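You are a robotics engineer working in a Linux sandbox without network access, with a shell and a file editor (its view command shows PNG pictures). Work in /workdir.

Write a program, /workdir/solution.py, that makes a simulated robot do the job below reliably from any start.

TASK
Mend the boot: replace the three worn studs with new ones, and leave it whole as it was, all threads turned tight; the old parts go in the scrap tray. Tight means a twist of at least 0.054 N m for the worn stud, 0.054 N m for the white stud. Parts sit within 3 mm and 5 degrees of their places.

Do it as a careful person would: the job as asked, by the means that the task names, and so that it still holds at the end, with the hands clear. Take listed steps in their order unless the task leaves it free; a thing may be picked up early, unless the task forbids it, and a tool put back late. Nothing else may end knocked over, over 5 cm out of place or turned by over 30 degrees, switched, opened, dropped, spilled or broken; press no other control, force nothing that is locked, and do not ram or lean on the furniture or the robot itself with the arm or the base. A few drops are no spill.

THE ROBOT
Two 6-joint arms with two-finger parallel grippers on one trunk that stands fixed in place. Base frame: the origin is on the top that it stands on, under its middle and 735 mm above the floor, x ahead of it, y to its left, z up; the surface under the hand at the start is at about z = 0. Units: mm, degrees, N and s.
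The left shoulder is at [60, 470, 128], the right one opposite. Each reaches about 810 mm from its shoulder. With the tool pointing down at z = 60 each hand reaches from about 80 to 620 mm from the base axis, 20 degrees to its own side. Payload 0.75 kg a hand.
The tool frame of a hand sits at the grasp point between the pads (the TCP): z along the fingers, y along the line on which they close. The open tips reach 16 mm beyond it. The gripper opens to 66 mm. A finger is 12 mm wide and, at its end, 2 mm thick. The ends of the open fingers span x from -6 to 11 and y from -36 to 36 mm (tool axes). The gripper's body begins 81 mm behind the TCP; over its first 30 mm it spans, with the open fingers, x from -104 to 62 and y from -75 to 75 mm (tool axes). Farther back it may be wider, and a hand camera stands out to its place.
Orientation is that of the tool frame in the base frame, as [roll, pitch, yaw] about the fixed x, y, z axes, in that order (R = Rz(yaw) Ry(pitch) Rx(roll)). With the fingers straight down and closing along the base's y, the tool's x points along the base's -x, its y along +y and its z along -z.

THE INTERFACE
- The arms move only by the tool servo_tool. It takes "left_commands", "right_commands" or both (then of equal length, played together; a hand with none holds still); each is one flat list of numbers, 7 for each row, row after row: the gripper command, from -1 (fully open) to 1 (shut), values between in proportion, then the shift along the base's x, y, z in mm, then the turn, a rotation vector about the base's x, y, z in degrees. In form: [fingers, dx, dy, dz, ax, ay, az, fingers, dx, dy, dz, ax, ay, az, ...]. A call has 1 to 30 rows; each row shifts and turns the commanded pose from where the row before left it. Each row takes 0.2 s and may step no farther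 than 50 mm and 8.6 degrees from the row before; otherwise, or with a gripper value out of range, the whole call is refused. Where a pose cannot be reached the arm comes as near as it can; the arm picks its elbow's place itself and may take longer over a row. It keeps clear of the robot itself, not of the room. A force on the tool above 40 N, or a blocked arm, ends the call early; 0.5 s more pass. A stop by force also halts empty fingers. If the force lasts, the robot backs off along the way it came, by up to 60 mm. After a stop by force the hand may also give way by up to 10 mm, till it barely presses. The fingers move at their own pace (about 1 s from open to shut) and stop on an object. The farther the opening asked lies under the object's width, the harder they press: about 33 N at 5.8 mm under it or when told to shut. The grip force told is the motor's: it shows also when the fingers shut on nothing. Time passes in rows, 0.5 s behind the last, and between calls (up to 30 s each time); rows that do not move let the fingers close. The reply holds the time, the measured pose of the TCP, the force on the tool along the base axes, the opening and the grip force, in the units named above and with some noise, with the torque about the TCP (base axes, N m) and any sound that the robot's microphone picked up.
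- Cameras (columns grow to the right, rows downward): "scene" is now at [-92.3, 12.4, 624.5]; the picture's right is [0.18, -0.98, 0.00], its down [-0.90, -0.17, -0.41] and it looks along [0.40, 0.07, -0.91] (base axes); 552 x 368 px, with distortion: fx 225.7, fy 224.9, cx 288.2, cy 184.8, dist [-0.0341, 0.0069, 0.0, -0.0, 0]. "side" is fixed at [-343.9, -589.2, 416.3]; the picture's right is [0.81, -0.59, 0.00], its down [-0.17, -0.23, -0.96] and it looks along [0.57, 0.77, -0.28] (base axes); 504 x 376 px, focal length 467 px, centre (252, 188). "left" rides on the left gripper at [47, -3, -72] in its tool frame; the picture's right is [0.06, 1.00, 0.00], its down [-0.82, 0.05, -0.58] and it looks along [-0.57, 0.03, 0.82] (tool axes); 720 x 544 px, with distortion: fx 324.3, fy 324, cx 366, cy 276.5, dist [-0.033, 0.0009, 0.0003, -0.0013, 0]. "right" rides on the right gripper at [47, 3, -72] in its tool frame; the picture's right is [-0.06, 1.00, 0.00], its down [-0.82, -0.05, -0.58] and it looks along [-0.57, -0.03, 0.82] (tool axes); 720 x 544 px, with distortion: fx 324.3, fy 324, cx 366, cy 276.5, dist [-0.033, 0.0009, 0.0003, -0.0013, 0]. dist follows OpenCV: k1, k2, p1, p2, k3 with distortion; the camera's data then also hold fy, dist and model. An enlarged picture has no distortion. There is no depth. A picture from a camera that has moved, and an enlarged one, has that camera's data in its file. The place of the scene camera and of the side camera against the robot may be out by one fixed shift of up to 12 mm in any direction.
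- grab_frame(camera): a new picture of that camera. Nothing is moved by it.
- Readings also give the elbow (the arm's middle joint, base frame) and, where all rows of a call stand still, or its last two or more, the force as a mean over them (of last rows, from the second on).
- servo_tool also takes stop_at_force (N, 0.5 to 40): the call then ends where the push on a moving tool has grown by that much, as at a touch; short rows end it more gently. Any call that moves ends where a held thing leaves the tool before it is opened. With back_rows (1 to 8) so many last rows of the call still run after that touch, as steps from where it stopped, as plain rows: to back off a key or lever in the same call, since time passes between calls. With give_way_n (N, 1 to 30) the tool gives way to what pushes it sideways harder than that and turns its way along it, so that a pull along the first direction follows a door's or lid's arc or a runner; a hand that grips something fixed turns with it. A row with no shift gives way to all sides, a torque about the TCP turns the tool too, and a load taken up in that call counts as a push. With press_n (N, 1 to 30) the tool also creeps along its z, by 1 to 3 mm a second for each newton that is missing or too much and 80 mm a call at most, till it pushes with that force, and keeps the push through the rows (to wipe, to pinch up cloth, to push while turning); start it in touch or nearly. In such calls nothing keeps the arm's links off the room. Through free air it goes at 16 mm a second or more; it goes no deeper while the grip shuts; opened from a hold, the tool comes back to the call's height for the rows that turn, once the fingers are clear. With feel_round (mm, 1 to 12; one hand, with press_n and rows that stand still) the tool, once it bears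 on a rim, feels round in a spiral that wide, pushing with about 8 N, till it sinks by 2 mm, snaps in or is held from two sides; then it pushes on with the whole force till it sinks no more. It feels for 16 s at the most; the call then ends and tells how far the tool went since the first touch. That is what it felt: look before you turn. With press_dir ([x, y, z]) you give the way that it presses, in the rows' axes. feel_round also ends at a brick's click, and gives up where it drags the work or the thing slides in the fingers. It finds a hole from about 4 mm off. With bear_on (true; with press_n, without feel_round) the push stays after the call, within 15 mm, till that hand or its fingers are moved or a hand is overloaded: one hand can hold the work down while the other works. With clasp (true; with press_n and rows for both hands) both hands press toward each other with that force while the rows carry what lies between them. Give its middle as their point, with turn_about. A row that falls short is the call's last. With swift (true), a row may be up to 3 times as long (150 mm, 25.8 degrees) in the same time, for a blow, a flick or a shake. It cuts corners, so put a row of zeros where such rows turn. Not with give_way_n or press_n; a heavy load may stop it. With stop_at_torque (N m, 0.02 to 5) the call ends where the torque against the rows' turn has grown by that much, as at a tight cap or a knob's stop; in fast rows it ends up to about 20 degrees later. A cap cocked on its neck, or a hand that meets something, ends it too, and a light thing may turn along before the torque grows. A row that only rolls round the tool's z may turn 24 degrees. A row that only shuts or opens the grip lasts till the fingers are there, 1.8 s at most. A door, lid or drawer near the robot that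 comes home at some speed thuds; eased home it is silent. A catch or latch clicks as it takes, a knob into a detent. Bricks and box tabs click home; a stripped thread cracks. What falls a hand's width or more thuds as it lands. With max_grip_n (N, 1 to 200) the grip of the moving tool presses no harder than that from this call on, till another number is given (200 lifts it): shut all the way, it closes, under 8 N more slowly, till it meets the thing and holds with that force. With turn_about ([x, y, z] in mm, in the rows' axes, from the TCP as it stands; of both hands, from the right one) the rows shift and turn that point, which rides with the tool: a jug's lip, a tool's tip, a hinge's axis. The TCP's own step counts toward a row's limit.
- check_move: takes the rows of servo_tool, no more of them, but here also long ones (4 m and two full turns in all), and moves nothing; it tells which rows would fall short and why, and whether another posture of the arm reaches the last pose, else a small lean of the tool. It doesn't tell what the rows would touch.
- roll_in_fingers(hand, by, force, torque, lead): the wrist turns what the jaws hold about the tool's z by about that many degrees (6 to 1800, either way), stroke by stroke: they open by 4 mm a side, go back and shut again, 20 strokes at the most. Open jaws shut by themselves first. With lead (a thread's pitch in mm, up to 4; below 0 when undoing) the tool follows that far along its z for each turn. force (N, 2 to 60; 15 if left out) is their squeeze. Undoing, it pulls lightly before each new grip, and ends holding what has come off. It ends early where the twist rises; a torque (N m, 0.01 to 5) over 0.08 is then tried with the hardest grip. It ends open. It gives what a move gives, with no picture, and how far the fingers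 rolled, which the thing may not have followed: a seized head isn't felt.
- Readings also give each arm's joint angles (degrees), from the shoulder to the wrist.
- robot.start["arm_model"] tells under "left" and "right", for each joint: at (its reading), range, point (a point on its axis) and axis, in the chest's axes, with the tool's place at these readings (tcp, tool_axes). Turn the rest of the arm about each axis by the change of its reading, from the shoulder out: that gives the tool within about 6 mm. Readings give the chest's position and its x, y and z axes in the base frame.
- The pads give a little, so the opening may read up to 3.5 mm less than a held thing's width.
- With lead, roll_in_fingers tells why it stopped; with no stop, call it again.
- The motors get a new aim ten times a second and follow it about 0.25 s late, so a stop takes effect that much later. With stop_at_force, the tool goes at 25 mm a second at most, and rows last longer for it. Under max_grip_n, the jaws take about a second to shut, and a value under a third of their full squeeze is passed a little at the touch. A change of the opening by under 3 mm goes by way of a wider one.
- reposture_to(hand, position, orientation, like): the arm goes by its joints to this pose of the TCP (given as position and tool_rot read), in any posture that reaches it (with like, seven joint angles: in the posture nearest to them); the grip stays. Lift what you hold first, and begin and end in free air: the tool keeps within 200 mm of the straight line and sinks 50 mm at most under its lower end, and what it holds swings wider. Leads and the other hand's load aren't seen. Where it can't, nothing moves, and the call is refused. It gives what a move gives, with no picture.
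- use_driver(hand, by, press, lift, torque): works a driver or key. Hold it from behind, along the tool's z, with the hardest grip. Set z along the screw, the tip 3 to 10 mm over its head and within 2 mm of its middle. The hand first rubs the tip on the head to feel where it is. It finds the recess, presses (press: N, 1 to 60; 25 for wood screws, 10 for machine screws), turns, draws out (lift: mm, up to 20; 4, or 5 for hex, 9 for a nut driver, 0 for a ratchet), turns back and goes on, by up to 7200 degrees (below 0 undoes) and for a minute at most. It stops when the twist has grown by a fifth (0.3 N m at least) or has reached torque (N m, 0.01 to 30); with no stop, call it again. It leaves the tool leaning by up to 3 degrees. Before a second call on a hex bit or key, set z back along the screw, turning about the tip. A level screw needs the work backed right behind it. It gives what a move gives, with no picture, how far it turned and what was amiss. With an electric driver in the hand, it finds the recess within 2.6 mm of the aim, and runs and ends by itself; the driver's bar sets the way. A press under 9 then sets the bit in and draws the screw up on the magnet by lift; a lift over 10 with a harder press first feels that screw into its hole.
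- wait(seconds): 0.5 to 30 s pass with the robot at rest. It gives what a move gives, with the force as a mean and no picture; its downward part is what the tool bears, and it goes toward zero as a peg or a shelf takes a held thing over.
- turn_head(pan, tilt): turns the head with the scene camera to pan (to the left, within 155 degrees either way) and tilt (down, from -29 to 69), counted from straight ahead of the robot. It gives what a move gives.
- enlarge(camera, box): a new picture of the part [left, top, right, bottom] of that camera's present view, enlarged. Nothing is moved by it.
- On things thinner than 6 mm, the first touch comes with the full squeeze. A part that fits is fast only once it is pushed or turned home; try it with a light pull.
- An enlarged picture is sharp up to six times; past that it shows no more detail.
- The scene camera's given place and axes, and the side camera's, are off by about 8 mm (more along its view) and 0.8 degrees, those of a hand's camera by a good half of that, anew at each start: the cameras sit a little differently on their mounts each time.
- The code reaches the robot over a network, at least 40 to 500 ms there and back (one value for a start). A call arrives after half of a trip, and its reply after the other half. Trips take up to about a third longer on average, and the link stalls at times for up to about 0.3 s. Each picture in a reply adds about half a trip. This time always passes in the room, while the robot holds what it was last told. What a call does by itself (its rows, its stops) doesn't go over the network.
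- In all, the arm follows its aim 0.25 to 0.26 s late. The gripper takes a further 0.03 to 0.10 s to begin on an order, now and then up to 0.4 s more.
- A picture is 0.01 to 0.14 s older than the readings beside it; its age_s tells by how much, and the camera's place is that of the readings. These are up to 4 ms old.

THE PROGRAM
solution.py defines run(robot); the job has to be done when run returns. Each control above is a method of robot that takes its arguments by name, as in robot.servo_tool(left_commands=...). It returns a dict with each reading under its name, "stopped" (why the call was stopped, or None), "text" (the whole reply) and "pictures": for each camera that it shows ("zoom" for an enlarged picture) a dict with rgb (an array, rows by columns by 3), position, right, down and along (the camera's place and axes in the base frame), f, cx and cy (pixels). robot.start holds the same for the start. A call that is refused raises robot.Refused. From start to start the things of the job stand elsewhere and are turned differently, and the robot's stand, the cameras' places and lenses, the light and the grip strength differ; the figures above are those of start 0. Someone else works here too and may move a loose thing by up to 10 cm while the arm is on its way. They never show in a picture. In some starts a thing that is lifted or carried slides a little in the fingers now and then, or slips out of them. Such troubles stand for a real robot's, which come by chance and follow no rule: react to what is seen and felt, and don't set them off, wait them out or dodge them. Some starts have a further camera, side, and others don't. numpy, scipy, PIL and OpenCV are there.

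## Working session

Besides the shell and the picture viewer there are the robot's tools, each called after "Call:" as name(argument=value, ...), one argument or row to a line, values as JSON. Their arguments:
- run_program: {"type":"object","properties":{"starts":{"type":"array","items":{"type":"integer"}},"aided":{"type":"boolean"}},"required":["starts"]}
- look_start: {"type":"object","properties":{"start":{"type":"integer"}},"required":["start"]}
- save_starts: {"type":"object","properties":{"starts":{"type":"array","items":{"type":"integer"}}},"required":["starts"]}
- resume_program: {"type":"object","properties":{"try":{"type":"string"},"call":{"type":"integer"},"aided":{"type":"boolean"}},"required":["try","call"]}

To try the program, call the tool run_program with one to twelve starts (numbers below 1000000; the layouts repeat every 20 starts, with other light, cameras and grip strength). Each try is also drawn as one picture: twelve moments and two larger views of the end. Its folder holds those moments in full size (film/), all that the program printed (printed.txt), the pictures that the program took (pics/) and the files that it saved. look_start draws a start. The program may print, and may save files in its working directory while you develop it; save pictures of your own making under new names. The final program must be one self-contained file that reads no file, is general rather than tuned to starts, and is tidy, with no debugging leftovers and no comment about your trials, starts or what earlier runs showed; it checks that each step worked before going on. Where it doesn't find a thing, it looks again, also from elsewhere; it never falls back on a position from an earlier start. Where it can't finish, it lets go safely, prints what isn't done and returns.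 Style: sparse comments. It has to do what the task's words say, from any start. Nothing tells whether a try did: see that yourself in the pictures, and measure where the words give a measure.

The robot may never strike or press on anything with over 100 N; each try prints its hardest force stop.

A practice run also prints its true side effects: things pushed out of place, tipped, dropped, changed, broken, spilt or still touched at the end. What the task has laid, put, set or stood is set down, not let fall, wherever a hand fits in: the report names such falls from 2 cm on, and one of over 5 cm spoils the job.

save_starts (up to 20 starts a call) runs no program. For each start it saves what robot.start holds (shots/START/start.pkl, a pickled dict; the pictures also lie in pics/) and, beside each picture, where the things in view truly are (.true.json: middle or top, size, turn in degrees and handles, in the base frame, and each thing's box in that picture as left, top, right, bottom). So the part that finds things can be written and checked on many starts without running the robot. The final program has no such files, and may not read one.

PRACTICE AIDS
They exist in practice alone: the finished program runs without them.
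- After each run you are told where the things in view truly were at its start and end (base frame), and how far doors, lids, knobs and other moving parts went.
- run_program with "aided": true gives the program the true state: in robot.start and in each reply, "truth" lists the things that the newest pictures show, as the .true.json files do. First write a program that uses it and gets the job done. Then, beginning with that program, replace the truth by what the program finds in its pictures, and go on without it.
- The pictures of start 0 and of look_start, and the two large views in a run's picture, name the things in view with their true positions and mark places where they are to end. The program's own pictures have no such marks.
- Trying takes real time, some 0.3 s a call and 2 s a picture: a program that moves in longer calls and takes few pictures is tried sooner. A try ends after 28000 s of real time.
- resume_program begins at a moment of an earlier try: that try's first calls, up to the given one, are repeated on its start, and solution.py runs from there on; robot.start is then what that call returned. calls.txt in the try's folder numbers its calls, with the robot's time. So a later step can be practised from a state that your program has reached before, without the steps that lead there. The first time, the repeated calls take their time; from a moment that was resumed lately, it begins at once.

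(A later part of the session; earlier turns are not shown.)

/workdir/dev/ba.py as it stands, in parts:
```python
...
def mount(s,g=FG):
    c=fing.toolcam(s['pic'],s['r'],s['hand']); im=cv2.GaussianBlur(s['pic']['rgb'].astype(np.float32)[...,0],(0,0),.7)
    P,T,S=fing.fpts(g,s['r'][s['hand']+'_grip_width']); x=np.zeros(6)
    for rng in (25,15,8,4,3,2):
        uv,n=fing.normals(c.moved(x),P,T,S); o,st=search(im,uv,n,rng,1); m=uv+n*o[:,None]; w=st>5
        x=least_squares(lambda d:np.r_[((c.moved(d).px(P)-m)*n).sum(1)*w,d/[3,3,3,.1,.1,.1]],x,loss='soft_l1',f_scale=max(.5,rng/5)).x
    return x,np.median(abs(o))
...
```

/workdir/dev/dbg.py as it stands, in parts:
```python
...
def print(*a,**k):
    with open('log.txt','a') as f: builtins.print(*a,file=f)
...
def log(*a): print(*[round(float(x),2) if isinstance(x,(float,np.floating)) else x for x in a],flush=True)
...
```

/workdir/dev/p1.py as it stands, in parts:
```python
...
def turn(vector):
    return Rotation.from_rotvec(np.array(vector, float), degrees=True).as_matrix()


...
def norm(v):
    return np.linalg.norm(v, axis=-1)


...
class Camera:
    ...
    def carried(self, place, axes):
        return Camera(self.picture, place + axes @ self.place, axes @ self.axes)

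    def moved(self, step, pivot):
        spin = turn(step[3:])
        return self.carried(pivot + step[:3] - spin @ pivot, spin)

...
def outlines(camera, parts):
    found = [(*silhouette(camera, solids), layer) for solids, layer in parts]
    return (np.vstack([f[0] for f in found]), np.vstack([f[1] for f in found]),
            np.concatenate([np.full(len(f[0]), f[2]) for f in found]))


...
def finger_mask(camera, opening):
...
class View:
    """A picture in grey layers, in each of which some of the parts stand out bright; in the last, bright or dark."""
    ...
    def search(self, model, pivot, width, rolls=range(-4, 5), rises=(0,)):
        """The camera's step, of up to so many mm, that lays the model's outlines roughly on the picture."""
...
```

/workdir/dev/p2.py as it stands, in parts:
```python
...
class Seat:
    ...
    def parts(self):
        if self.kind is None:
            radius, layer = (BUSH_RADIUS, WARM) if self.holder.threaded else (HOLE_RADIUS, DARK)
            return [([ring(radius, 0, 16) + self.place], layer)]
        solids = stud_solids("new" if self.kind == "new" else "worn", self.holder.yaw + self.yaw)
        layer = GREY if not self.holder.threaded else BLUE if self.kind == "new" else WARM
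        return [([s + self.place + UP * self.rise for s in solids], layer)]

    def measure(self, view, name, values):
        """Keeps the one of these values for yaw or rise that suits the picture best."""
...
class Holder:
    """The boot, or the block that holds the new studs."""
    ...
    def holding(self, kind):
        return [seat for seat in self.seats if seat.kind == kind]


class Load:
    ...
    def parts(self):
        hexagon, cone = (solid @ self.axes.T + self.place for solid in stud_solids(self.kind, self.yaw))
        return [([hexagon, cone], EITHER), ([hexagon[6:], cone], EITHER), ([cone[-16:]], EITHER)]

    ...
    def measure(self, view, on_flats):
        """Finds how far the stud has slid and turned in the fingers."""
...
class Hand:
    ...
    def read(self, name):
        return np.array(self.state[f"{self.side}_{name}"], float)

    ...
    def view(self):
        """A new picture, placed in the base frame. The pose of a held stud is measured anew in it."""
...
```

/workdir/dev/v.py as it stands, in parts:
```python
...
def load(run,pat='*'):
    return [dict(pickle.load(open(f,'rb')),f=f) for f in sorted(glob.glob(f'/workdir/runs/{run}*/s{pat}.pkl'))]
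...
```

Call:
run_program(
  starts=[512,514,529,555],
  aided=true,
)

```text
start 512: the program ran to its end; ended at 1267 s after 753 calls; force stops 2, the hardest at 48 N; side effects: none; picture: runs/048_start512/film.png
truly, at the start (base frame, mm): white stud middle [147.0, -161.0, 31.0], turned -90.0 degrees; white stud middle [186.0, -48.0, 140.0], turned -90.0 degrees; white stud middle [128.0, 10.0, 140.0], turned -90.0 degrees; white stud middle [147.0, -208.0, 31.0], turned -90.0 degrees; white stud middle [147.0, -255.0, 31.0], turned -90.0 degrees; white stud middle [178.0, 140.0, 140.0], turned -90.0 degrees; worn stud middle [134.0, -48.0, 137.0], turned -90.0 degrees; worn stud middle [186.0, 10.0, 137.0], turned -90.0 degrees; worn stud middle [135.0, 140.0, 137.0], turned -90.0 degrees; scrap tray top [157.0, 287.0, 12.0], turned -87.0 degrees; boot stand middle [157.0, 42.0, 71.0], turned -90.0 degrees; stud leaflet middle [428.0, 42.0, 133.0], turned -103.0 degrees; red work board middle [157.0, 42.0, 4.0], turned -90.0 degrees; stud block middle [147.0, -208.0, 16.0], turned -90.0 degrees; scrap tray middle [157.0, 287.0, 19.0], turned -87.0 degrees
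truly, at the end (base frame, mm): white stud middle [153.0, -143.0, 31.0], turned -95.0 degrees; white stud middle [185.0, -47.0, 140.0], turned -90.0 degrees; white stud middle [127.0, 12.0, 140.0], turned -90.0 degrees; white stud middle [133.0, -46.0, 140.0], turned 113.0 degrees; white stud middle [135.0, 142.0, 140.0], turned 96.0 degrees; white stud middle [178.0, 141.0, 140.0], turned -90.0 degrees; worn stud middle [168.0, 272.0, 21.0], turned 163.0 degrees; worn stud middle [168.0, 299.0, 20.0], turned 99.0 degrees; worn stud middle [148.0, 285.0, 20.0], turned 118.0 degrees; scrap tray top [157.0, 287.0, 12.0], turned -87.0 degrees; scrap tray middle [157.0, 287.0, 19.0], turned -87.0 degrees; stud block middle [149.0, -190.0, 16.0], turned -95.0 degrees; stud leaflet middle [428.0, 42.0, 133.0], turned -103.0 degrees
Trouble: the fingers do not get hold of a stud
Trouble: the right arm was stopped in row 4 (right hand): the force on the tool passed its limit at 40 N (the readings are from after the stop); the commanded pose is now the measured one
Trouble: the fingers do not get hold of a stud
Trouble: the fingers do not get hold of a stud
Trouble: the right hand does not get to its place
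Trouble: the right arm was stopped in row 3 (right hand): the force on the tool passed its limit at 48 N (the readings are from after the stop); the commanded pose is now the measured one
Trouble: no new stud can be had from the block
Trouble: no new stud can be had from the block
Trouble: no new stud can be had from the block
Trouble: no new stud can be had from the block
Trouble: no new stud can be had from the block
Not done: 1 seats without a tight new stud

start 514: the program ran to its end; ended at 982 s after 555 calls; force stops 0; side effects: none; picture: runs/048_start514/film.png
truly, at the start (base frame, mm): white stud middle [197.0, -161.0, 31.0], turned -90.0 degrees; white stud middle [236.0, -48.0, 140.0], turned -90.0 degrees; white stud middle [178.0, 10.0, 140.0], turned -90.0 degrees; white stud middle [197.0, -208.0, 31.0], turned -90.0 degrees; white stud middle [197.0, -255.0, 31.0], turned -90.0 degrees; white stud middle [228.0, 140.0, 140.0], turned -90.0 degrees; worn stud middle [184.0, -48.0, 137.0], turned -90.0 degrees; worn stud middle [236.0, 10.0, 137.0], turned -90.0 degrees; worn stud middle [185.0, 140.0, 137.0], turned -90.0 degrees; scrap tray top [207.0, 287.0, 12.0], turned -87.0 degrees; boot stand middle [207.0, 42.0, 71.0], turned -90.0 degrees; stud leaflet middle [489.0, 152.0, 133.0], turned -106.0 degrees; stud block middle [197.0, -208.0, 16.0], turned -90.0 degrees; red work board middle [207.0, 42.0, 4.0], turned -90.0 degrees; scrap tray middle [207.0, 287.0, 19.0], turned -87.0 degrees
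truly, at the end (base frame, mm): white stud middle [236.0, 9.0, 140.0], turned -124.0 degrees; white stud middle [235.0, -49.0, 140.0], turned -90.0 degrees; white stud middle [178.0, 9.0, 140.0], turned -90.0 degrees; white stud middle [183.0, -49.0, 140.0], turned 180.0 degrees; white stud middle [185.0, 139.0, 140.0], turned 167.0 degrees; white stud middle [228.0, 139.0, 140.0], turned -90.0 degrees; worn stud middle [218.0, 276.0, 21.0], turned 104.0 degrees; worn stud middle [197.0, 306.0, 21.0], turned 107.0 degrees; worn stud middle [198.0, 277.0, 21.0], turned 116.0 degrees; scrap tray top [207.0, 286.0, 12.0], turned -87.0 degrees; scrap tray middle [207.0, 286.0, 19.0], turned -87.0 degrees; stud block middle [197.0, -208.0, 16.0], turned -90.0 degrees; stud leaflet middle [489.0, 152.0, 133.0], turned -106.0 degrees; boot stand middle [207.0, 41.0, 71.0], turned -90.0 degrees
Done: three new studs are tight, the worn ones lie in the tray.

start 529: the program ran to its end; ended at 961 s after 615 calls; force stops 0; side effects: none; picture: runs/048_start529/film.png
truly, at the start (base frame, mm): white stud middle [297.0, -161.0, 31.0], turned -90.0 degrees; white stud middle [336.0, -48.0, 140.0], turned -90.0 degrees; white stud middle [278.0, 10.0, 140.0], turned -90.0 degrees; white stud middle [297.0, -208.0, 31.0], turned -90.0 degrees; white stud middle [297.0, -255.0, 31.0], turned -90.0 degrees; white stud middle [328.0, 140.0, 140.0], turned -90.0 degrees; worn stud middle [284.0, -48.0, 137.0], turned -90.0 degrees; worn stud middle [336.0, 10.0, 137.0], turned -90.0 degrees; worn stud middle [285.0, 140.0, 137.0], turned -90.0 degrees; scrap tray top [307.0, 287.0, 12.0], turned -87.0 degrees; boot stand middle [307.0, 42.0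, 71.0], turned -90.0 degrees; stud block middle [297.0, -208.0, 16.0], turned -90.0 degrees; red work board middle [307.0, 42.0, 4.0], turned -90.0 degrees; scrap tray middle [307.0, 287.0, 19.0], turned -87.0 degrees; stud leaflet middle [587.0, 139.0, 133.0], turned -101.0 degrees
truly, at the end (base frame, mm): white stud middle [335.0, 11.0, 140.0], turned 87.0 degrees; white stud middle [335.0, -47.0, 140.0], turned -90.0 degrees; white stud middle [277.0, 11.0, 140.0], turned -90.0 degrees; white stud middle [283.0, -47.0, 140.0], turned 173.0 degrees; white stud middle [285.0, 141.0, 140.0], turned -125.0 degrees; white stud middle [328.0, 141.0, 140.0], turned -90.0 degrees; worn stud middle [323.0, 287.0, 20.0], turned 168.0 degrees; worn stud middle [295.0, 308.0, 21.0], turned 111.0 degrees; worn stud middle [305.0, 265.0, 21.0], turned -162.0 degrees; scrap tray top [307.0, 287.0, 12.0], turned -87.0 degrees; scrap tray middle [307.0, 287.0, 19.0], turned -87.0 degrees; stud block middle [297.0, -208.0, 16.0], turned -90.0 degrees; boot stand middle [306.0, 43.0, 71.0], turned -90.0 degrees
Done: three new studs are tight, the worn ones lie in the tray.

start 555: the program ran to its end; ended at 1019 s after 569 calls; force stops 0; side effects: none; picture: runs/048_start555/film.png
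truly, at the start (base frame, mm): white stud middle [197.0, -161.0, 31.0], turned -90.0 degrees; white stud middle [236.0, -48.0, 140.0], turned -90.0 degrees; white stud middle [178.0, 10.0, 140.0], turned -90.0 degrees; white stud middle [197.0, -208.0, 31.0], turned -90.0 degrees; white stud middle [197.0, -255.0, 31.0], turned -90.0 degrees; white stud middle [228.0, 140.0, 140.0], turned -90.0 degrees; worn stud middle [184.0, -48.0, 137.0], turned -90.0 degrees; worn stud middle [236.0, 10.0, 137.0], turned -90.0 degrees; worn stud middle [185.0, 140.0, 137.0], turned -90.0 degrees; scrap tray top [223.0, 236.0, 12.0], turned 178.0 degrees; boot stand middle [207.0, 42.0, 71.0], turned -90.0 degrees; scrap tray middle [223.0, 236.0, 19.0], turned 178.0 degrees; red work board middle [207.0, 42.0, 4.0], turned -90.0 degrees; stud leaflet middle [493.0, 32.0, 133.0], turned -83.0 degrees; stud block middle [197.0, -208.0, 16.0], turned -90.0 degrees
truly, at the end (base frame, mm): white stud middle [236.0, 10.0, 140.0], turned -115.0 degrees; white stud middle [235.0, -48.0, 140.0], turned -90.0 degrees; white stud middle [178.0, 10.0, 140.0], turned -90.0 degrees; white stud middle [183.0, -48.0, 140.0], turned 68.0 degrees; white stud middle [185.0, 140.0, 140.0], turned 162.0 degrees; white stud middle [228.0, 140.0, 140.0], turned -90.0 degrees; worn stud middle [202.0, 250.0, 21.0], turned 108.0 degrees; worn stud middle [225.0, 245.0, 20.0], turned -178.0 degrees; worn stud middle [252.0, 245.0, 20.0], turned -10.0 degrees; scrap tray top [223.0, 236.0, 12.0], turned 178.0 degrees; scrap tray middle [223.0, 236.0, 19.0], turned 178.0 degrees; stud block middle [197.0, -208.0, 16.0], turned -90.0 degrees; boot stand middle [207.0, 42.0, 71.0], turned -90.0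 degrees
Done: three new studs are tight, the worn ones lie in the tray.
```

```bash
cd /workdir/runs/048_start512; grep -n "== step\|^fetch\|attempt:\|STOP" log.txt | cut -c1-170; echo; n=$(grep -n "^fetch" log.txt | sed -n 3p | cut -d: -f1); sed -n "$((n-6)),$((n+75))p" log.txt | grep -v "try\|colour" | cut -c1-210
```

```text
41:== step None [('worn', True), ('new', True), ('new', True), ('worn', True), ('worn', True), ('new', True)]
98:== step ('left', 'worn') [('worn', True), ('new', True), ('new', True), (None, False), ('worn', True), ('new', True)]
117:== step None [('worn', True), ('new', True), ('new', True), (None, False), ('worn', True), ('new', True)]
186:== step ('left', 'worn') [(None, False), ('new', True), ('new', True), (None, False), ('worn', True), ('new', True)]
205:== step None [(None, False), ('new', True), ('new', True), (None, False), ('worn', True), ('new', True)]
267:== step ('left', 'worn') [(None, False), ('new', True), ('new', True), (None, False), (None, False), ('new', True)]
286:== step None [(None, False), ('new', True), ('new', True), (None, False), (None, False), ('new', True)]
295:fetch [  0.  -47.1   0. ] 96.0 0 59.33
339:      attempt:507 > work:483 > advance:443 > fetch:301 > close_on:210
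351:== step None [(None, False), ('new', True), ('new', True), (None, False), (None, False), ('new', True)]
357:fetch [  0.  -47.1   0. ] 96.0 0 59.33
375:   STOP stopped in row 4 (right hand): the force on the tool passed its limit at 40 N (the readings are from after the stop); the commanded pose is now the measured o
376:      attempt:507 > work:483 > advance:443 > fetch:301 > close_on:201 > settle:326 > move:241
387:== step None [(None, False), ('new', True), ('new', True), (None, False), (None, False), ('new', True)]
396:fetch [  0.  -47.1   0. ] 96.0 0 58.08
454:      attempt:507 > work:483 > advance:443 > fetch:301 > close_on:210
465:== step None [(None, False), ('new', True), ('new', True), (None, False), (None, False), ('new', True)]
471:fetch [  0.  -47.1   0. ] 96.0 0 58.08
494:== step ('right', 'new') [(None, False), ('new', True), ('new', True), (None, False), (None, False), ('new', True)]
517:== step None [(None, False), ('new', True), ('new', True), ('new', False), (None, False), ('new', True)]
537:== step ('left', 'new') [(None, False), ('new', True), ('new', True), (None, False), (None, False), ('new', True)]
560:== step None [(None, False), ('new', True), ('new', True), (None, False), ('new', False), ('new', True)]
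634:== step None [(None, False), ('new', True), ('new', True), (None, False), ('new', True), ('new', True)]
640:fetch [0. 0. 0.] 36.0 0 47.61
686:      attempt:507 > work:483 > advance:443 > fetch:301 > close_on:210
697:== step None [(None, False), ('new', True), ('new', True), (None, False), ('new', True), ('new', True)]
703:fetch [0. 0. 0.] 36.0 0 47.61
738:== step ('right', 'new') [(None, False), ('new', True), ('new', True), (None, False), ('new', True), ('new', True)]
779:      attempt:507 > work:483 > advance:435 > start_thread:318 > settle:331
794:== step ('right', 'new') [(None, False), ('new', True), ('new', True), (None, False), ('new', True), ('new', True)]
825:== step None [('new', False), ('new', True), ('new', True), (None, False), ('new', True), ('new', True)]
895:== step None [('new', True), ('new', True), ('new', True), (None, False), ('new', True), ('new', True)]
901:fetch [ 0.  47.1  0. ] 24.0 10 11.06
913:   STOP stopped in row 3 (right hand): the force on the tool passed its limit at 48 N (the readings are from after the stop); the commanded pose is now the measured o
914:      attempt:507 > work:483 > advance:443 > fetch:301 > close_on:199 > settle:326 > move:241
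925:== step None [('new', True), ('new', True), ('new', True), (None, False), ('new', True), ('new', True)]
934:      attempt:507 > work:483 > advance:443 > fetch:293
946:== step None [('new', True), ('new', True), ('new', True), (None, False), ('new', True), ('new', True)]
952:      attempt:507 > work:483 > advance:443 > fetch:293
964:== step None [('new', True), ('new', True), ('new', True), (None, False), ('new', True), ('new', True)]
970:      attempt:507 > work:483 > advance:443 > fetch:293
982:== step None [('new', True), ('new', True), ('new', True), (None, False), ('new', True), ('new', True)]
988:      attempt:507 > work:483 > advance:443 > fetch:293
1000:== step None [('new', True), ('new', True), ('new', True), (None, False), ('new', True), ('new', True)]
1006:      attempt:507 > work:483 > advance:443 > fetch:293

locate [[   0.52  131.   -216.      0.  ]]
look right stud block [  0.79 -10.34   1.19  -0.29   4.62  -0.08] 0.75 -> [  0.7  -10.83   0.67] [-1.1   4.08 -1.51]
      pic 51
fetch [  0.  -47.1   0. ] 96.0 0 58.08
look right stud block [-9.19  4.57 -1.31 -0.64 -0.37  0.28] 0.59 -> [-9.19  4.57 -0.65] [-1.75  3.7  -1.25]
      pic 52
   settled 2 [-0.96  0.25  0.35 -0.35 -0.32  0.59]
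look right stud block [-2.11  1.35 -0.59 -0.43 -0.09  0.18] 0.49 -> [-11.3    5.92  -1.24] [-2.19  3.61 -1.09]
      pic 53
   settled 7 [-1.55  0.6   0.74 -0.03 -0.94  1.42]
look right stud block [-1.25 -0.32  0.25 -0.02 -0.13  1.33] 0.44 -> [-12.55   5.61  -0.98] [-2.25  3.45  0.23]
      pic 54
   settled 6 [ 0.29  0.12  0.38 -0.01 -0.07  0.32]
closed 13.9 16.6 [-0.41 -0.38  0.48 -0.21 -0.09  0.12] -24.0 0.0 [('white', [146.0, -250.0, 31.0], -85.0, 5)]
look right stud block [ 0.47  0.13 -0.11  0.16 -0.5   1.01] 0.46 -> [-12.08   5.74  -1.09] [-2.11  2.94  1.24]
      pic 55
   settled 2 [-0.58  0.19  0.39 -0.35 -0.25  0.6 ]
look right stud block [ 0.31  0.29 -0.18  0.05 -0.35  0.65] 0.48 -> [-11.77   6.02  -1.27] [-2.09  2.57  1.89]
      pic 56
   settled 1 [-0.79  0.    0.67 -0.44 -0.18  0.25]
closed 13.7 16.6 [ 0.01 -0.3   0.87 -0.54 -0.18  0.15] -24.0 0.0 [('white', [145.0, -250.0, 31.0], -90.0, 1)]
look right stud block [ 0.78 -0.14  0.09  0.11 -0.48  1.22] 0.48 -> [-10.98   5.88  -1.18] [-2.02  2.06  3.1 ]
      pic 57
   settled 1 [-1.27  0.04  0.68 -0.93 -0.36 -0.07]
look right stud block [ 0.1  -0.05 -0.02 -0.08 -0.43  0.39] 0.48 -> [-10.88   5.83  -1.21] [-2.11  1.63  3.47]
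      pic 58
   settled 3 [ 0.73 -0.01  0.71 -0.72  0.08 -1.24]
closed 13.5 16.9 [ 0.93 -0.11  0.61 -0.72  0.18 -1.04] -24.0 0.0 [('white', [143.0, -250.0, 31.0], -91.0, 1)]
look right stud block [ 1.49 -0.43  0.15  0.09 -0.61  1.53] 0.5 -> [-9.4   5.4  -1.05] [-2.07  0.99  5.  ]
      pic 59
   settled 1 [ 0.64 -0.08  0.45 -0.9   0.16 -1.87]
look right stud block [ 0.08 -0.21  0.07 -0.12 -0.14  0.15] 0.5 -> [-9.32  5.2  -0.98] [-2.19  0.84  5.14]
      pic 60
   settled 0 [ 0.56  0.13  0.38 -0.78  0.3  -2.01]
closed 13.9 15.3 [ 0.26  0.33  0.48 -0.78  0.3  -2.21] -24.0 0.0 [('white', [142.0, -250.0, 31.0], -92.0, 1)]
look right stud block [ 0.39 -0.09  0.05 -0.05 -0.13  0.15] 0.53 -> [-8.93  5.1  -0.93] [-2.25  0.71  5.29]
      pic 61
      attempt:507 > work:483 > advance:443 > fetch:301 > close_on:210
      at 623.7 [ 130.57 -252.2    40.57] [('white', [151.0, -159.0, 31.0], -95.0, 0), ('white', [186.0, -48.0, 140.0], -90.0, 0), ('white', [128.0, 10.0, 140.0], -90.0, 0), ('white', [147.0, -205.0, 31.0], -96.
checkpoint 9 time 623.7
look right boot [ 8.48 -5.34  0.2   1.38 -1.45 -6.69] 1.0 -> [-0.45 -0.23 -0.73] [-0.9  -0.67 -1.42]
      pic 62

== step None [(None, False), ('new', True), ('new', True), (None, False), (None, False), ('new', True)]
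look right stud block [ 1.04 -0.37  0.92  0.16  5.65  6.14] 0.72 -> [ 0.59 -0.6   0.19] [-0.77  4.93  4.76]
      pic 63
fetch [  0.  -47.1   0. ] 96.0 0 58.08
```

```bash
cd /workdir/runs/048_start512; sed -n "1,16p;286,340p" log.txt | grep -v "try\|colour" | cut -c1-200; python3 - <<'E'
import cv2,numpy as np,re
n=[int(m) for m in re.findall(r'pic (\d+)',''.join(open('log.txt').readlines()[286:312]))]
print(n)
ims=[cv2.imread(f'v{k:03d}.jpg') for k in n[:4]]
cv2.imwrite('/workdir/dev/scratch/g.png',np.vstack([np.hstack(ims[:2]),np.hstack(ims[2:4])]))
E
```

```text
mount left [-0.44 -0.95  6.12  0.02  0.   -0.12] 0.99
mount right [ 3.6  -2.73 -3.62 -0.08  0.02  0.19] 1.0
locate [[   0.39  146.     36.      0.  ]
 [   0.52  131.   -216.      0.  ]]
look right stud block [ 5.43 -9.53 -1.72 -0.58  6.87 -0.09] 0.64 -> [ 5.43 -9.53 -1.72] [-0.58  6.87 -0.09]
      pic 1
locate [[   0.53  131.   -216.      0.  ]]
look right stud block [ 2.71 -9.86 -0.71 -0.51  4.81 -0.22] 0.67 -> [ 2.71 -9.86 -0.71] [-0.51  4.81 -0.22]
      pic 2
   KIND stud block [  0.  -47.1   0. ] unknown -> new
   KIND stud block [0. 0. 0.] unknown -> new
   KIND stud block [ 0.  47.1  0. ] unknown -> new
look right boot [-8.39 -5.84  0.55 -0.4  -5.65 -1.16] 0.92 -> [-8.39 -5.84 -0.16] [-0.84 -0.84 -1.41]
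== step None [(None, False), ('new', True), ('new', True), (None, False), (None, False), ('new', True)]
look right stud block [ 0.16  1.6  -0.83 -0.17  6.54  1.13] 0.68 -> [ 0.16  1.6  -0.99] [-1.09  5.69 -0.23]
      pic 32
locate [[   0.53  131.   -216.      0.  ]]
look right stud block [ 2.98 -9.82 -0.15  0.22  5.83  1.13] 0.74 -> [ 2.98 -9.82 -0.31] [-0.68  4.99 -0.24]
      pic 33
fetch [  0.  -47.1   0. ] 96.0 0 59.33
look right stud block [-8.63  6.49  0.98 -1.79 -0.04  0.32] 0.6 -> [-8.63  6.49  0.67] [-2.49  4.94  0.  ]
      pic 34
   settled 3 [ 0.1   0.53 -0.37  0.66 -0.   -0.21]
look right stud block [-3.12  0.88 -0.46 -0.29 -0.05  0.1 ] 0.44 -> [-11.75   7.38   0.21] [-2.78  4.89  0.09]
      pic 35
   settled 1 [-0.78 -1.16 -1.41 -0.04 -0.06 -0.39]
look right stud block [-2.18  0.29 -0.49  0.05 -0.18  0.17] 0.36 -> [-13.93   7.67  -0.28] [-2.74  4.7   0.26]
      pic 36
   settled 2 [-0.7  -0.05 -0.72  0.28  0.57 -0.74]
closed 13.7 16.4 [-1.1   0.05 -0.92  0.27  0.67 -0.64] -24.0 0.0 [('white', [146.0, -253.0, 31.0], -87.0, 4)]
look right stud block [-0.19 -0.35 -0.44 -0.02 -0.19 -0.15] 0.39 -> [-14.12   7.32  -0.72] [-2.75  4.52  0.11]
      pic 37
   settled 0 [-0.41  0.1  -0.48  0.2   0.64 -0.49]
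look right stud block [-0.12  0.07  0.02 -0.02 -0.26  0.02] 0.38 -> [-14.24   7.39  -0.7 ] [-2.77  4.26  0.12]
      pic 38
   settled 0 [-0.29  0.03 -0.5   0.21  0.91 -0.5 ]
closed 13.0 17.6 [-0.79  0.63 -0.5   0.41  0.93 -0.4 ] -24.0 0.0 [('white', [146.0, -253.0, 31.0], -91.0, 2)]
look right stud block [ 0.39 -0.54  0.37  0.15 -0.38  0.01] 0.41 -> [-13.85   6.85  -0.33] [-2.62  3.87  0.12]
      pic 39
   settled 1 [-0.98  0.56 -0.47 -0.22  0.15 -0.04]
look right stud block [-0.33  0.03 -0.31  0.05 -0.41  0.16] 0.44 -> [-14.18   6.89  -0.63] [-2.57  3.46  0.28]
      pic 40
   settled 1 [-0.15 -0.37 -0.57 -0.54  0.35  0.11]
closed 14.2 15.9 [-0.25 -0.07 -0.77 -0.45  0.46  0.31] -24.0 0.0 [('white', [145.0, -253.0, 31.0], -90.0, 2)]
look right stud block [-0.15 -0.05 -0.26  0.11 -0.31 -0.06] 0.46 -> [-14.33   6.84  -0.89] [-2.45  3.15  0.21]
      pic 41
   settled 0 [-0.3   0.08 -0.51 -0.56  0.76  0.38]
look right stud block [-0.12  0.01 -0.08  0.05 -0.34  0.02] 0.46 -> [-14.45   6.85  -0.98] [-2.4   2.81  0.23]
      pic 42
   settled 1 [ 0.52  0.27  0.38  0.3  -0.01  0.12]
closed 13.9 16.2 [0.62 0.07 0.18 0.19 0.07 0.23] -24.0 0.0 [('white', [145.0, -253.0, 31.0], -89.0, 2)]
look right stud block [ 0.77 -0.22  0.02 -0.15 -0.33  0.53] 0.47 -> [-13.68   6.63  -0.95] [-2.57  2.47  0.75]
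      pic 43
      attempt:507 > work:483 > advance:443 > fetch:301 > close_on:210
      at 489.2 [ 128.02 -252.97   40.85] [('white', [147.0, -160.0, 31.0], -90.0, 0), ('white', [186.0, -48.0, 140.0], -90.0, 0), ('white', [128.0, 10.0, 140.0], -90.0, 0), ('white', [146.0, -207.0, 3
[32, 33, 34, 35, 36]
```

View /workdir/dev/scratch/g.png

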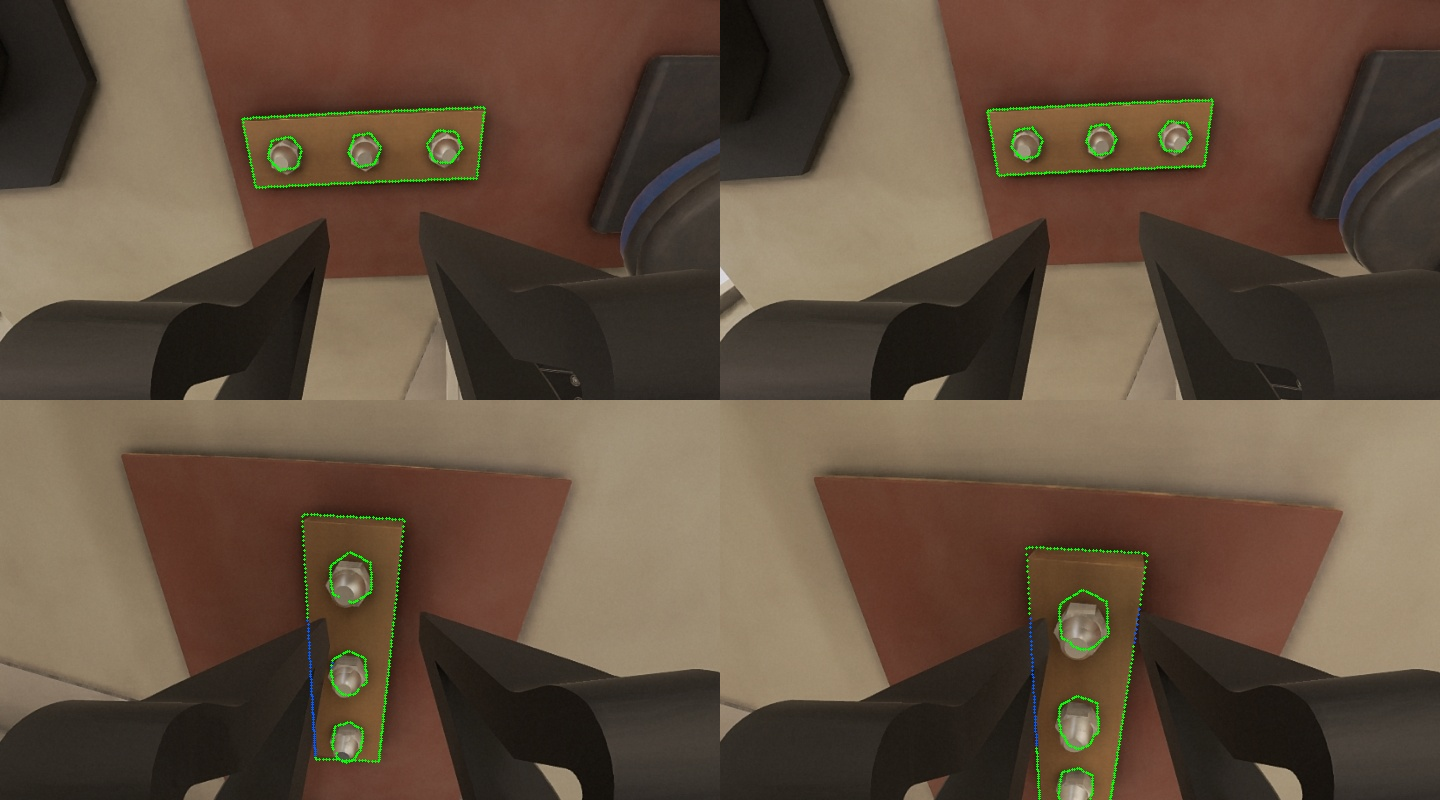

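```bash
cd /workdir/dev; cat t_blk.py; cat ../runs/047_start512/pics/$(ls ../runs/047_start512/pics | grep right.json | sed -n 4p) | tr -d ' \n' | cut -c1-600; echo; head -30 ../runs/047_start512/calls.txt | cut -c1-160; diff <(grep -n "layers = np\|YELLOW\|DARK" bak3/p1.py bak3/p2.py) /dev/null | cut -c1-220; grep -n -A6 "def model" bak3/p2.py
```

```text
import sys,glob,json,re,pickle; sys.path.insert(0,sys.argv[1]); sys.path.insert(1,'/workdir/dev')
import dbg; dbg.print=lambda *a,**k:None
from p3 import *
from PIL import Image
import builtins
cv2.setNumThreads(1)
gain=float(sys.argv[2]); tiles=[]
for run in sys.argv[3:]:
    d='/workdir/runs/'+run; L=open(d+'/log.txt').read().split('\n')
    rep=pickle.load(open(d+'/ck01.pkl','rb')); hand=rep.hands[1]; blk=rep.block
    pics=[f for f in sorted(glob.glob(d+'/pics/*_right.json'),key=lambda f:int(f.split('/')[-1].split('_')[0]))][1:]
    ev=[(i,l) for i,l in enumerate(L) if l.startswith(('look right','mount right'))]
    assert len(ev)==len(pics),(len(ev),len(pics))
    step=np.array(re.search(r'\[(.*?)\]',[l for i,l in ev if l.startswith('mount')][-1])[1].split(),float)
    spin=turn(step[3:]); m0=hand.mount[0]-step[:3],spin.T@hand.mount[1]
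    out=[]; last=None; n=0
    for (i,l),f in zip(ev,pics):
        if 'stud block' not in l: continue
        n+=1
        if n==1 or n>13: continue
        taken=[np.array(re.search(r'fetch \[(.*?)\]',L[k])[1].split(),float) for k in range(i) if L[k].startswith('fetch') and any(x.startswith('closed') for x in L[k:min(i,k+18)])]
        for s in blk.seats: s.kind=None if any(norm(t-s.offset)<1 for t in taken) else 'new'
        j=json.load(open(f)); j['rgb']=np.clip(np.array(Image.open(f[:-4]+'png').convert('RGB'))*gain,0,255).astype(np.uint8)
        c=Camera(j); R=c.axes@m0[1].T; p=c.place-R@m0[0]
        v=[np.array(x.split(),float) for x in re.findall(r'\[(.*?)\]',l)]
        shift,sp=v[1]-v[0][:3],turn(v[0][3:]).T@turn(v[2])
        cam=Camera(j,*hand.mount); view=View(cam,finger_mask(cam,29)); view.camera=cam.carried(p+shift,sp@R); pivot=p+shift
        high=p[2]>100
        starts=[np.zeros(6),view.search(blk.model,pivot,16)]
        st,met=max((view.fit(blk.model,pivot,[10,10,10,4,4,4] if high else [4,4,3,.7,.7,1.5],s) for s in starts),key=lambda f:f[1])
        out.append(f'{met:.2f}({(shift+st[:3])[2]:.0f})')
        if n in(6,7,8): tiles.append(dbg.overlay(view,view.camera.moved(st,pivot),blk.model,zoom=1)[:330,100:620])
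    builtins.print(run[-3:],' '.join(out),flush=True)
if sys.argv[1].endswith('dev'):
    tiles=tiles[:6]; Image.fromarray(np.vstack([np.hstack(tiles[:3]),np.hstack(tiles[3:6])])).save('/workdir/dev/scratch/blk.png')
{"position":[98.6,-213.1,240.3],"right":[0.0615,0.998,0.0129],"down":[0.8122,-0.0575,0.5805],"along":[0.5801,-0.0253,-0.8142],"f":324.3,"cx":366.0,"cy":276.5,"fy":324.0,"dist":[-0.033,0.0009,0.0003,-0.0013,0],"model":"radial","age_s":0.025}

1 0.9 s reposture_to
2 1.7 s servo_tool
3 5.4 s servo_tool
4 5.6 s grab_frame
5 6.6 s reposture_to
6 7.5 s servo_tool
7 9.2 s servo_tool
8 13.2 s servo_tool
9 13.3 s grab_frame
10 15.2 s servo_tool
11 16.5 s turn_head
12 16.6 s grab_frame
13 23.2 s servo_tool
14 25.3 s servo_tool
15 25.5 s grab_frame
16 29.7 s servo_tool
17 33.2 s servo_tool
18 34.4 s turn_head
19 34.5 s grab_frame
20 38.9 s servo_tool
21 40.8 s servo_tool
22 41.0 s grab_frame
23 44.4 s servo_tool
24 47.1 s servo_tool
25 47.3 s grab_frame
26 54.0 s servo_tool
27 58.3 s servo_tool
28 58.5 s grab_frame
29 62.8 s servo_tool
30 63.0 s grab_frame
1d0
< bak3/p1.py:179:        self.layers = np.array([10 * np.sqrt(red + 1.5 * np.maximum(red - blue, 0)), 120 * np.log(blue / red),
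55:    def model(self, camera):
56-        parts = [part for seat in self.seats for part in seat.parts()]
57-        if not self.threaded:
58-            corners = np.array([(x, y, 0) for x in (-0.5, 0.5) for y in (-0.5, 0.5)]) * [*BLOCK_SIZE, 0]
59-            parts.append(([corners @ turn(UP * self.yaw).T + self.place], WARM))
60-        return outlines(camera, parts)
61-
```

```bash
cd /workdir/dev; cat > mkblk.py <<'E'
import sys,glob,json,re,pickle,copy; sys.path.insert(0,'/workdir/dev')
import dbg; dbg.print=lambda *a,**k:None
from p3 import *
data=[]; seen=set()
for d in sorted(glob.glob('/workdir/runs/0[34]*_start*'),reverse=True):
    run=d.split('/')[-1]
    if int(run[:3]) not in (35,36,38,43,45,48) or run[4:] in seen: continue
    try:
        L=open(d+'/log.txt').read().split('\n'); rep=pickle.load(open(d+'/ck01.pkl','rb'))
    except Exception as e: print(run,e); continue
    hand=rep.hands[1]; blk=rep.block
    pics=[f for f in sorted(glob.glob(d+'/pics/*_right.json'),key=lambda f:int(f.split('/')[-1].split('_')[0]))][1:]
    ev=[(i,l) for i,l in enumerate(L) if l.startswith(('look right','mount right'))]
    if len(ev)!=len(pics): print(run,'mismatch'); continue
    seen.add(run[4:])
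    step=np.array(re.search(r'\[(.*?)\]',[l for i,l in ev if l.startswith('mount')][-1])[1].split(),float)
    spin=turn(step[3:]); m0=hand.mount[0]-step[:3],spin.T@hand.mount[1]
    kinds={tuple(s.offset):'new' for s in blk.seats}; target=None; E=dict(zip([i for i,l in ev],pics)); n=0
    for i,l in enumerate(L):
        if l.startswith('fetch'): target=tuple(np.array(re.search(r'fetch \[(.*?)\]',l)[1].split(),float))
        if l.startswith("== step ('right', 'new')") and target: kinds[target]=None; target=None
        if i in E and 'stud block' in l:
            n+=1
            if n>16: break
            j=json.load(open(E[i])); j['rgb']=np.zeros((544,720,3),np.uint8)
            c=Camera(j); R=c.axes@m0[1].T; p=c.place-R@m0[0]; del j['rgb']
            v=[np.array(x.split(),float) for x in re.findall(r'\[(.*?)\]',l)]
            shift,sp=v[1]-v[0][:3],turn(v[0][3:]).T@turn(v[2])
            data.append(dict(run=run,n=n,file=E[i][:-4]+'png',json=j,mount=hand.mount,pose=(p+shift,sp@R),place=blk.place,yaw=blk.yaw,
                             yaws=[s.yaw for s in blk.seats],kinds=[kinds[tuple(s.offset)] for s in blk.seats],target=target,step=v[0]))
pickle.dump(data,open('/workdir/dev/blocks.pkl','wb')); print(len(data),len(seen))
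E
python3 mkblk.py; cat > t_b2.py <<'E'
import pickle,cv2,numpy as np
data=pickle.load(open('/workdir/dev/blocks.pkl','rb'))
rows=[]
for run,n in (('start512',6),('start191',4),('start216',8),('start19',4),('start413',8)):
    d=[d for d in data if d['run'].endswith(run) and d['n']==n][0]
    im=cv2.imread(d['file'])[:330,130:600]; b,g,r=cv2.GaussianBlur(im.astype(np.float32),(0,0),.7).transpose(2,0,1)+4
    Ls=[120*np.log(g/r),120*np.log(g/b),10*np.sqrt(g+np.maximum(g-b,0))]
    t=[im]+[cv2.cvtColor(np.clip((l-np.median(l))*2.2+100,0,255).astype(np.uint8),cv2.COLOR_GRAY2BGR) for l in Ls]
    rows.append(cv2.resize(np.hstack(t),None,fx=.7,fy=.7,interpolation=cv2.INTER_AREA))
cv2.imwrite('/workdir/dev/scratch/g.png',np.vstack(rows))
E
python3 t_b2.py
```

```text
654 50
```

View /workdir/dev/scratch/g.png

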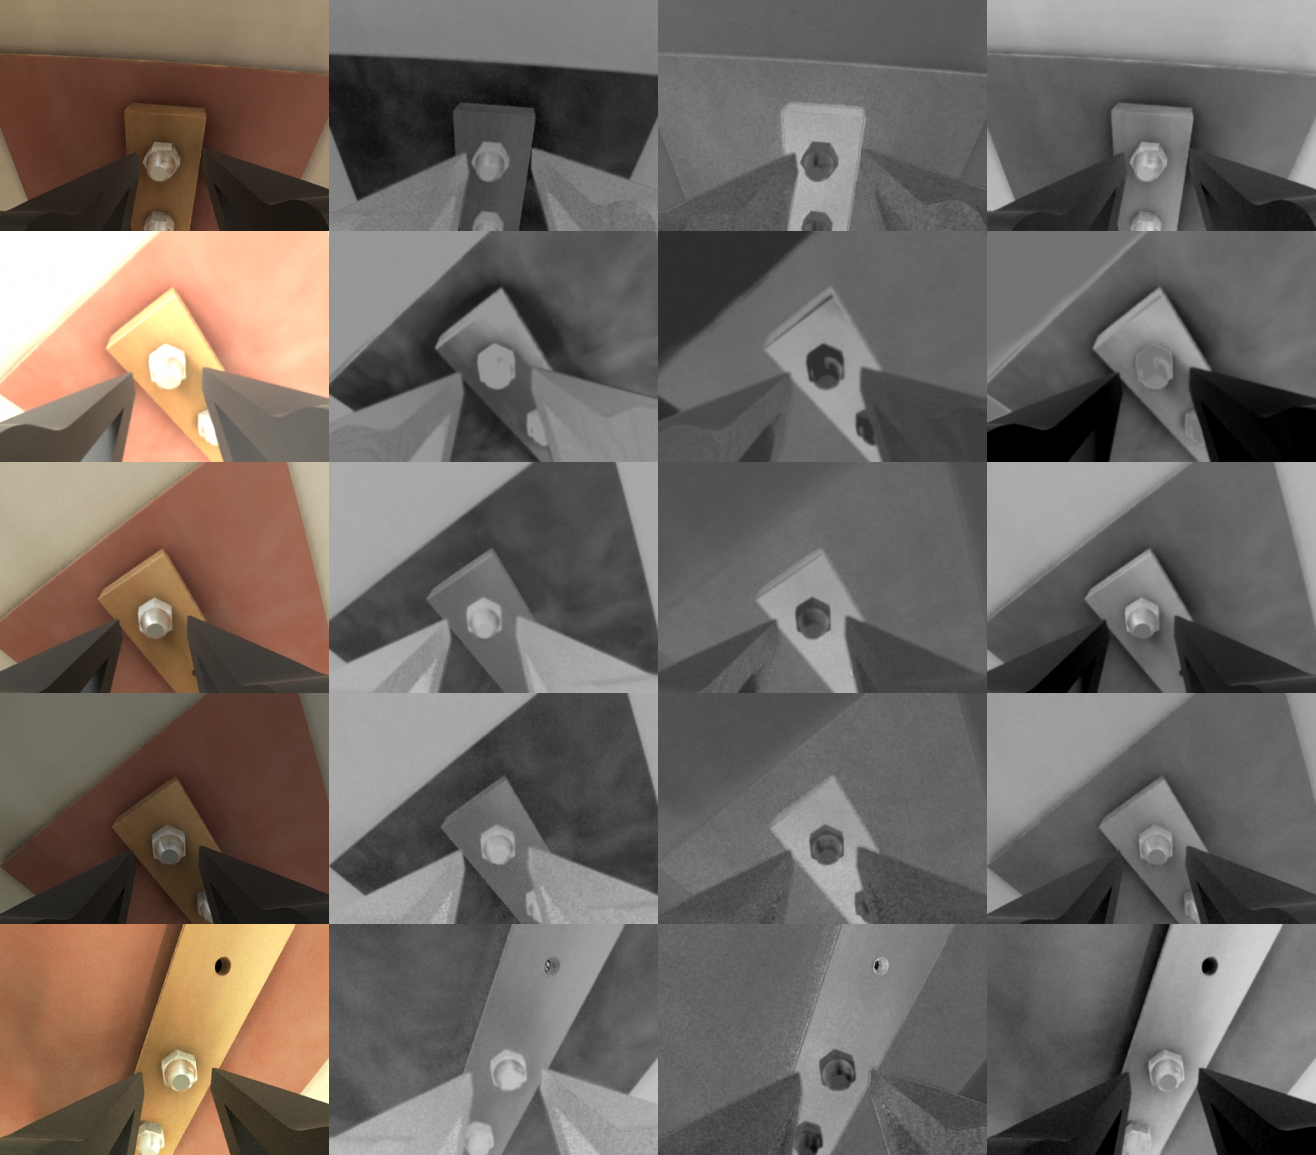

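```bash
cd /workdir/dev; cat > t_b3.py <<'E'
import sys,pickle; sys.path.insert(0,'/workdir/dev')
import dbg; dbg.print=lambda *a,**k:None
from p3 import *
from PIL import Image
from multiprocessing import Pool
import builtins
data=pickle.load(open('/workdir/dev/blocks.pkl','rb'))
def one(d):
    cv2.setNumThreads(1)
    blk=Holder('stud block',BLOCK_HEIGHT,BLOCK_SEATS,None); blk.place,blk.yaw=d['place'],d['yaw']
    for s,k,y in zip(blk.seats,d['kinds'],d['yaws']): s.kind,s.yaw=k,y
    j=dict(d['json']); j['rgb']=np.array(Image.open(d['file']).convert('RGB'))
    cam=Camera(j,*d['mount']); view=View(cam,finger_mask(cam,29)); cam=view.camera=cam.carried(*d['pose']); pivot=d['pose'][0]
    r,g,b=view.rgb.transpose(2,0,1)+4; high=pivot[2]>100; old=view.layers[YELLOW].copy()
    def model(zs):
        c=np.array([(x,y,z) for x in(-.5,.5) for y in(-.5,.5) for z in zs])*[*BLOCK_SIZE,1]
        return lambda cam: outlines(cam,[p for s in blk.seats for p in s.parts()]+[([c@turn(UP*blk.yaw).T+blk.place],YELLOW)])
    out=[]; seat=min(blk.holding('new') or blk.seats,key=lambda s:norm(s.place-pivot))
    for zs,layer in (([0],old),([0,-16],120*np.log(g/b)),([0,-16],60*np.log(g*g/b/r)),([0,-16],100*np.log(g/b)+50*np.log(g/r))):
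        view.layers[YELLOW]=layer; m=model(zs); view.camera=cam
        starts=[np.zeros(6),view.search(m,pivot,16)]
        st,met=max((view.fit(m,pivot,[10,10,10,4,4,4] if high else [4,4,3,.7,.7,1.5],s) for s in starts),key=lambda f:f[1])
        view.camera=cam.moved(st,pivot)
        if seat.kind: seat.measure(view,'yaw',np.arange(-30,30,4.))
        s2,m2=view.fit(lambda c:outlines(c,seat.parts()),seat.place,[3,3,.01,.01,.01,.01])
        out.append((met,norm(s2[:2]),m2,*st))
    return out
sel=[d for d in data if d['n'] in(1,3,5,8,10)]
with Pool(2) as p: R=np.array(p.map(one,sel,chunksize=4))
pickle.dump((sel,R),open('/workdir/dev/scratch/b3.pkl','wb'))
for k in range(R.shape[1]):
    builtins.print(k,'met',np.percentile(R[:,k,0],[0,2,10,50]),'stud off',np.percentile(R[:,k,1],[50,90,98,100]))
    builtins.print('    worst',[(sel[i]['run'][4:],sel[i]['n'],*R[i,k,:3].round(2).tolist()) for i in np.argsort(-R[:,k,1])[:5]])
    builtins.print('    low',[(sel[i]['run'][4:],sel[i]['n'],*R[i,k,:3].round(2).tolist()) for i in np.argsort(R[:,k,0])[:5]])
E
time timeout 570 python3 t_b3.py
```

```text
0 met [0.49 0.65 0.79 0.93] stud off [0.15 0.42 1.41 2.51]
    worst [('start512', 5, 0.54, 2.51, 0.31), ('start512', 1, 0.68, 1.97, 1.0), ('start512', 3, 0.68, 1.96, 0.51), ('start191', 8, 0.56, 1.69, 1.0), ('start278', 8, 0.63, 1.41, 0.8)]
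    low [('start512', 8, 0.49, 1.33, 0.53), ('start512', 10, 0.51, 1.41, 0.66), ('start512', 5, 0.54, 2.51, 0.31), ('start191', 8, 0.56, 1.69, 1.0), ('start278', 8, 0.63, 1.41, 0.8)]
1 met [0.53 0.74 0.8  0.88] stud off [0.08 0.29 0.45 0.95]
    worst [('start135', 3, 0.76, 0.95, 0.92), ('start512', 5, 0.63, 0.81, 0.97), ('start278', 10, 0.9, 0.49, 0.96), ('start512', 8, 0.56, 0.48, 0.67), ('start329', 10, 0.94, 0.48, 0.93)]
    low [('start512', 10, 0.53, 0.41, 0.87), ('start512', 8, 0.56, 0.48, 0.67), ('start512', 5, 0.63, 0.81, 0.97), ('start216', 8, 0.68, 0.3, 0.97), ('start278', 1, 0.74, 0.09, 1.0)]
2 met [0.62 0.83 0.89 0.97] stud off [0.06 0.2  0.36 0.72]
    worst [('start512', 5, 0.69, 0.72, 0.82), ('start512', 8, 0.62, 0.43, 0.86), ('start278', 10, 0.97, 0.4, 0.96), ('start329', 10, 0.97, 0.39, 0.91), ('start138', 10, 0.97, 0.38, 0.94)]
    low [('start512', 8, 0.62, 0.43, 0.86), ('start512', 10, 0.66, 0.21, 0.9), ('start512', 5, 0.69, 0.72, 0.82), ('start138', 8, 0.81, 0.22, 0.88), ('start278', 5, 0.82, 0.07, 0.95)]
3 met [0.63 0.79 0.85 0.93] stud off [0.07 0.23 0.44 0.74]
    worst [('start512', 5, 0.67, 0.74, 0.97), ('start289', 10, 0.93, 0.5, 0.96), ('start329', 10, 0.95, 0.49, 0.93), ('start278', 10, 0.94, 0.45, 0.98), ('start138', 10, 0.96, 0.45, 0.92)]
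    low [('start512', 10, 0.63, 0.08, 0.91), ('start512', 8, 0.65, 0.14, 0.85), ('start512', 5, 0.67, 0.74, 0.97), ('start262', 1, 0.76, 0.22, 1.0), ('start275', 8, 0.79, 0.05, 0.97)]
real	2m48.529s
user	5m17.722s
sys	0m11.437s
```

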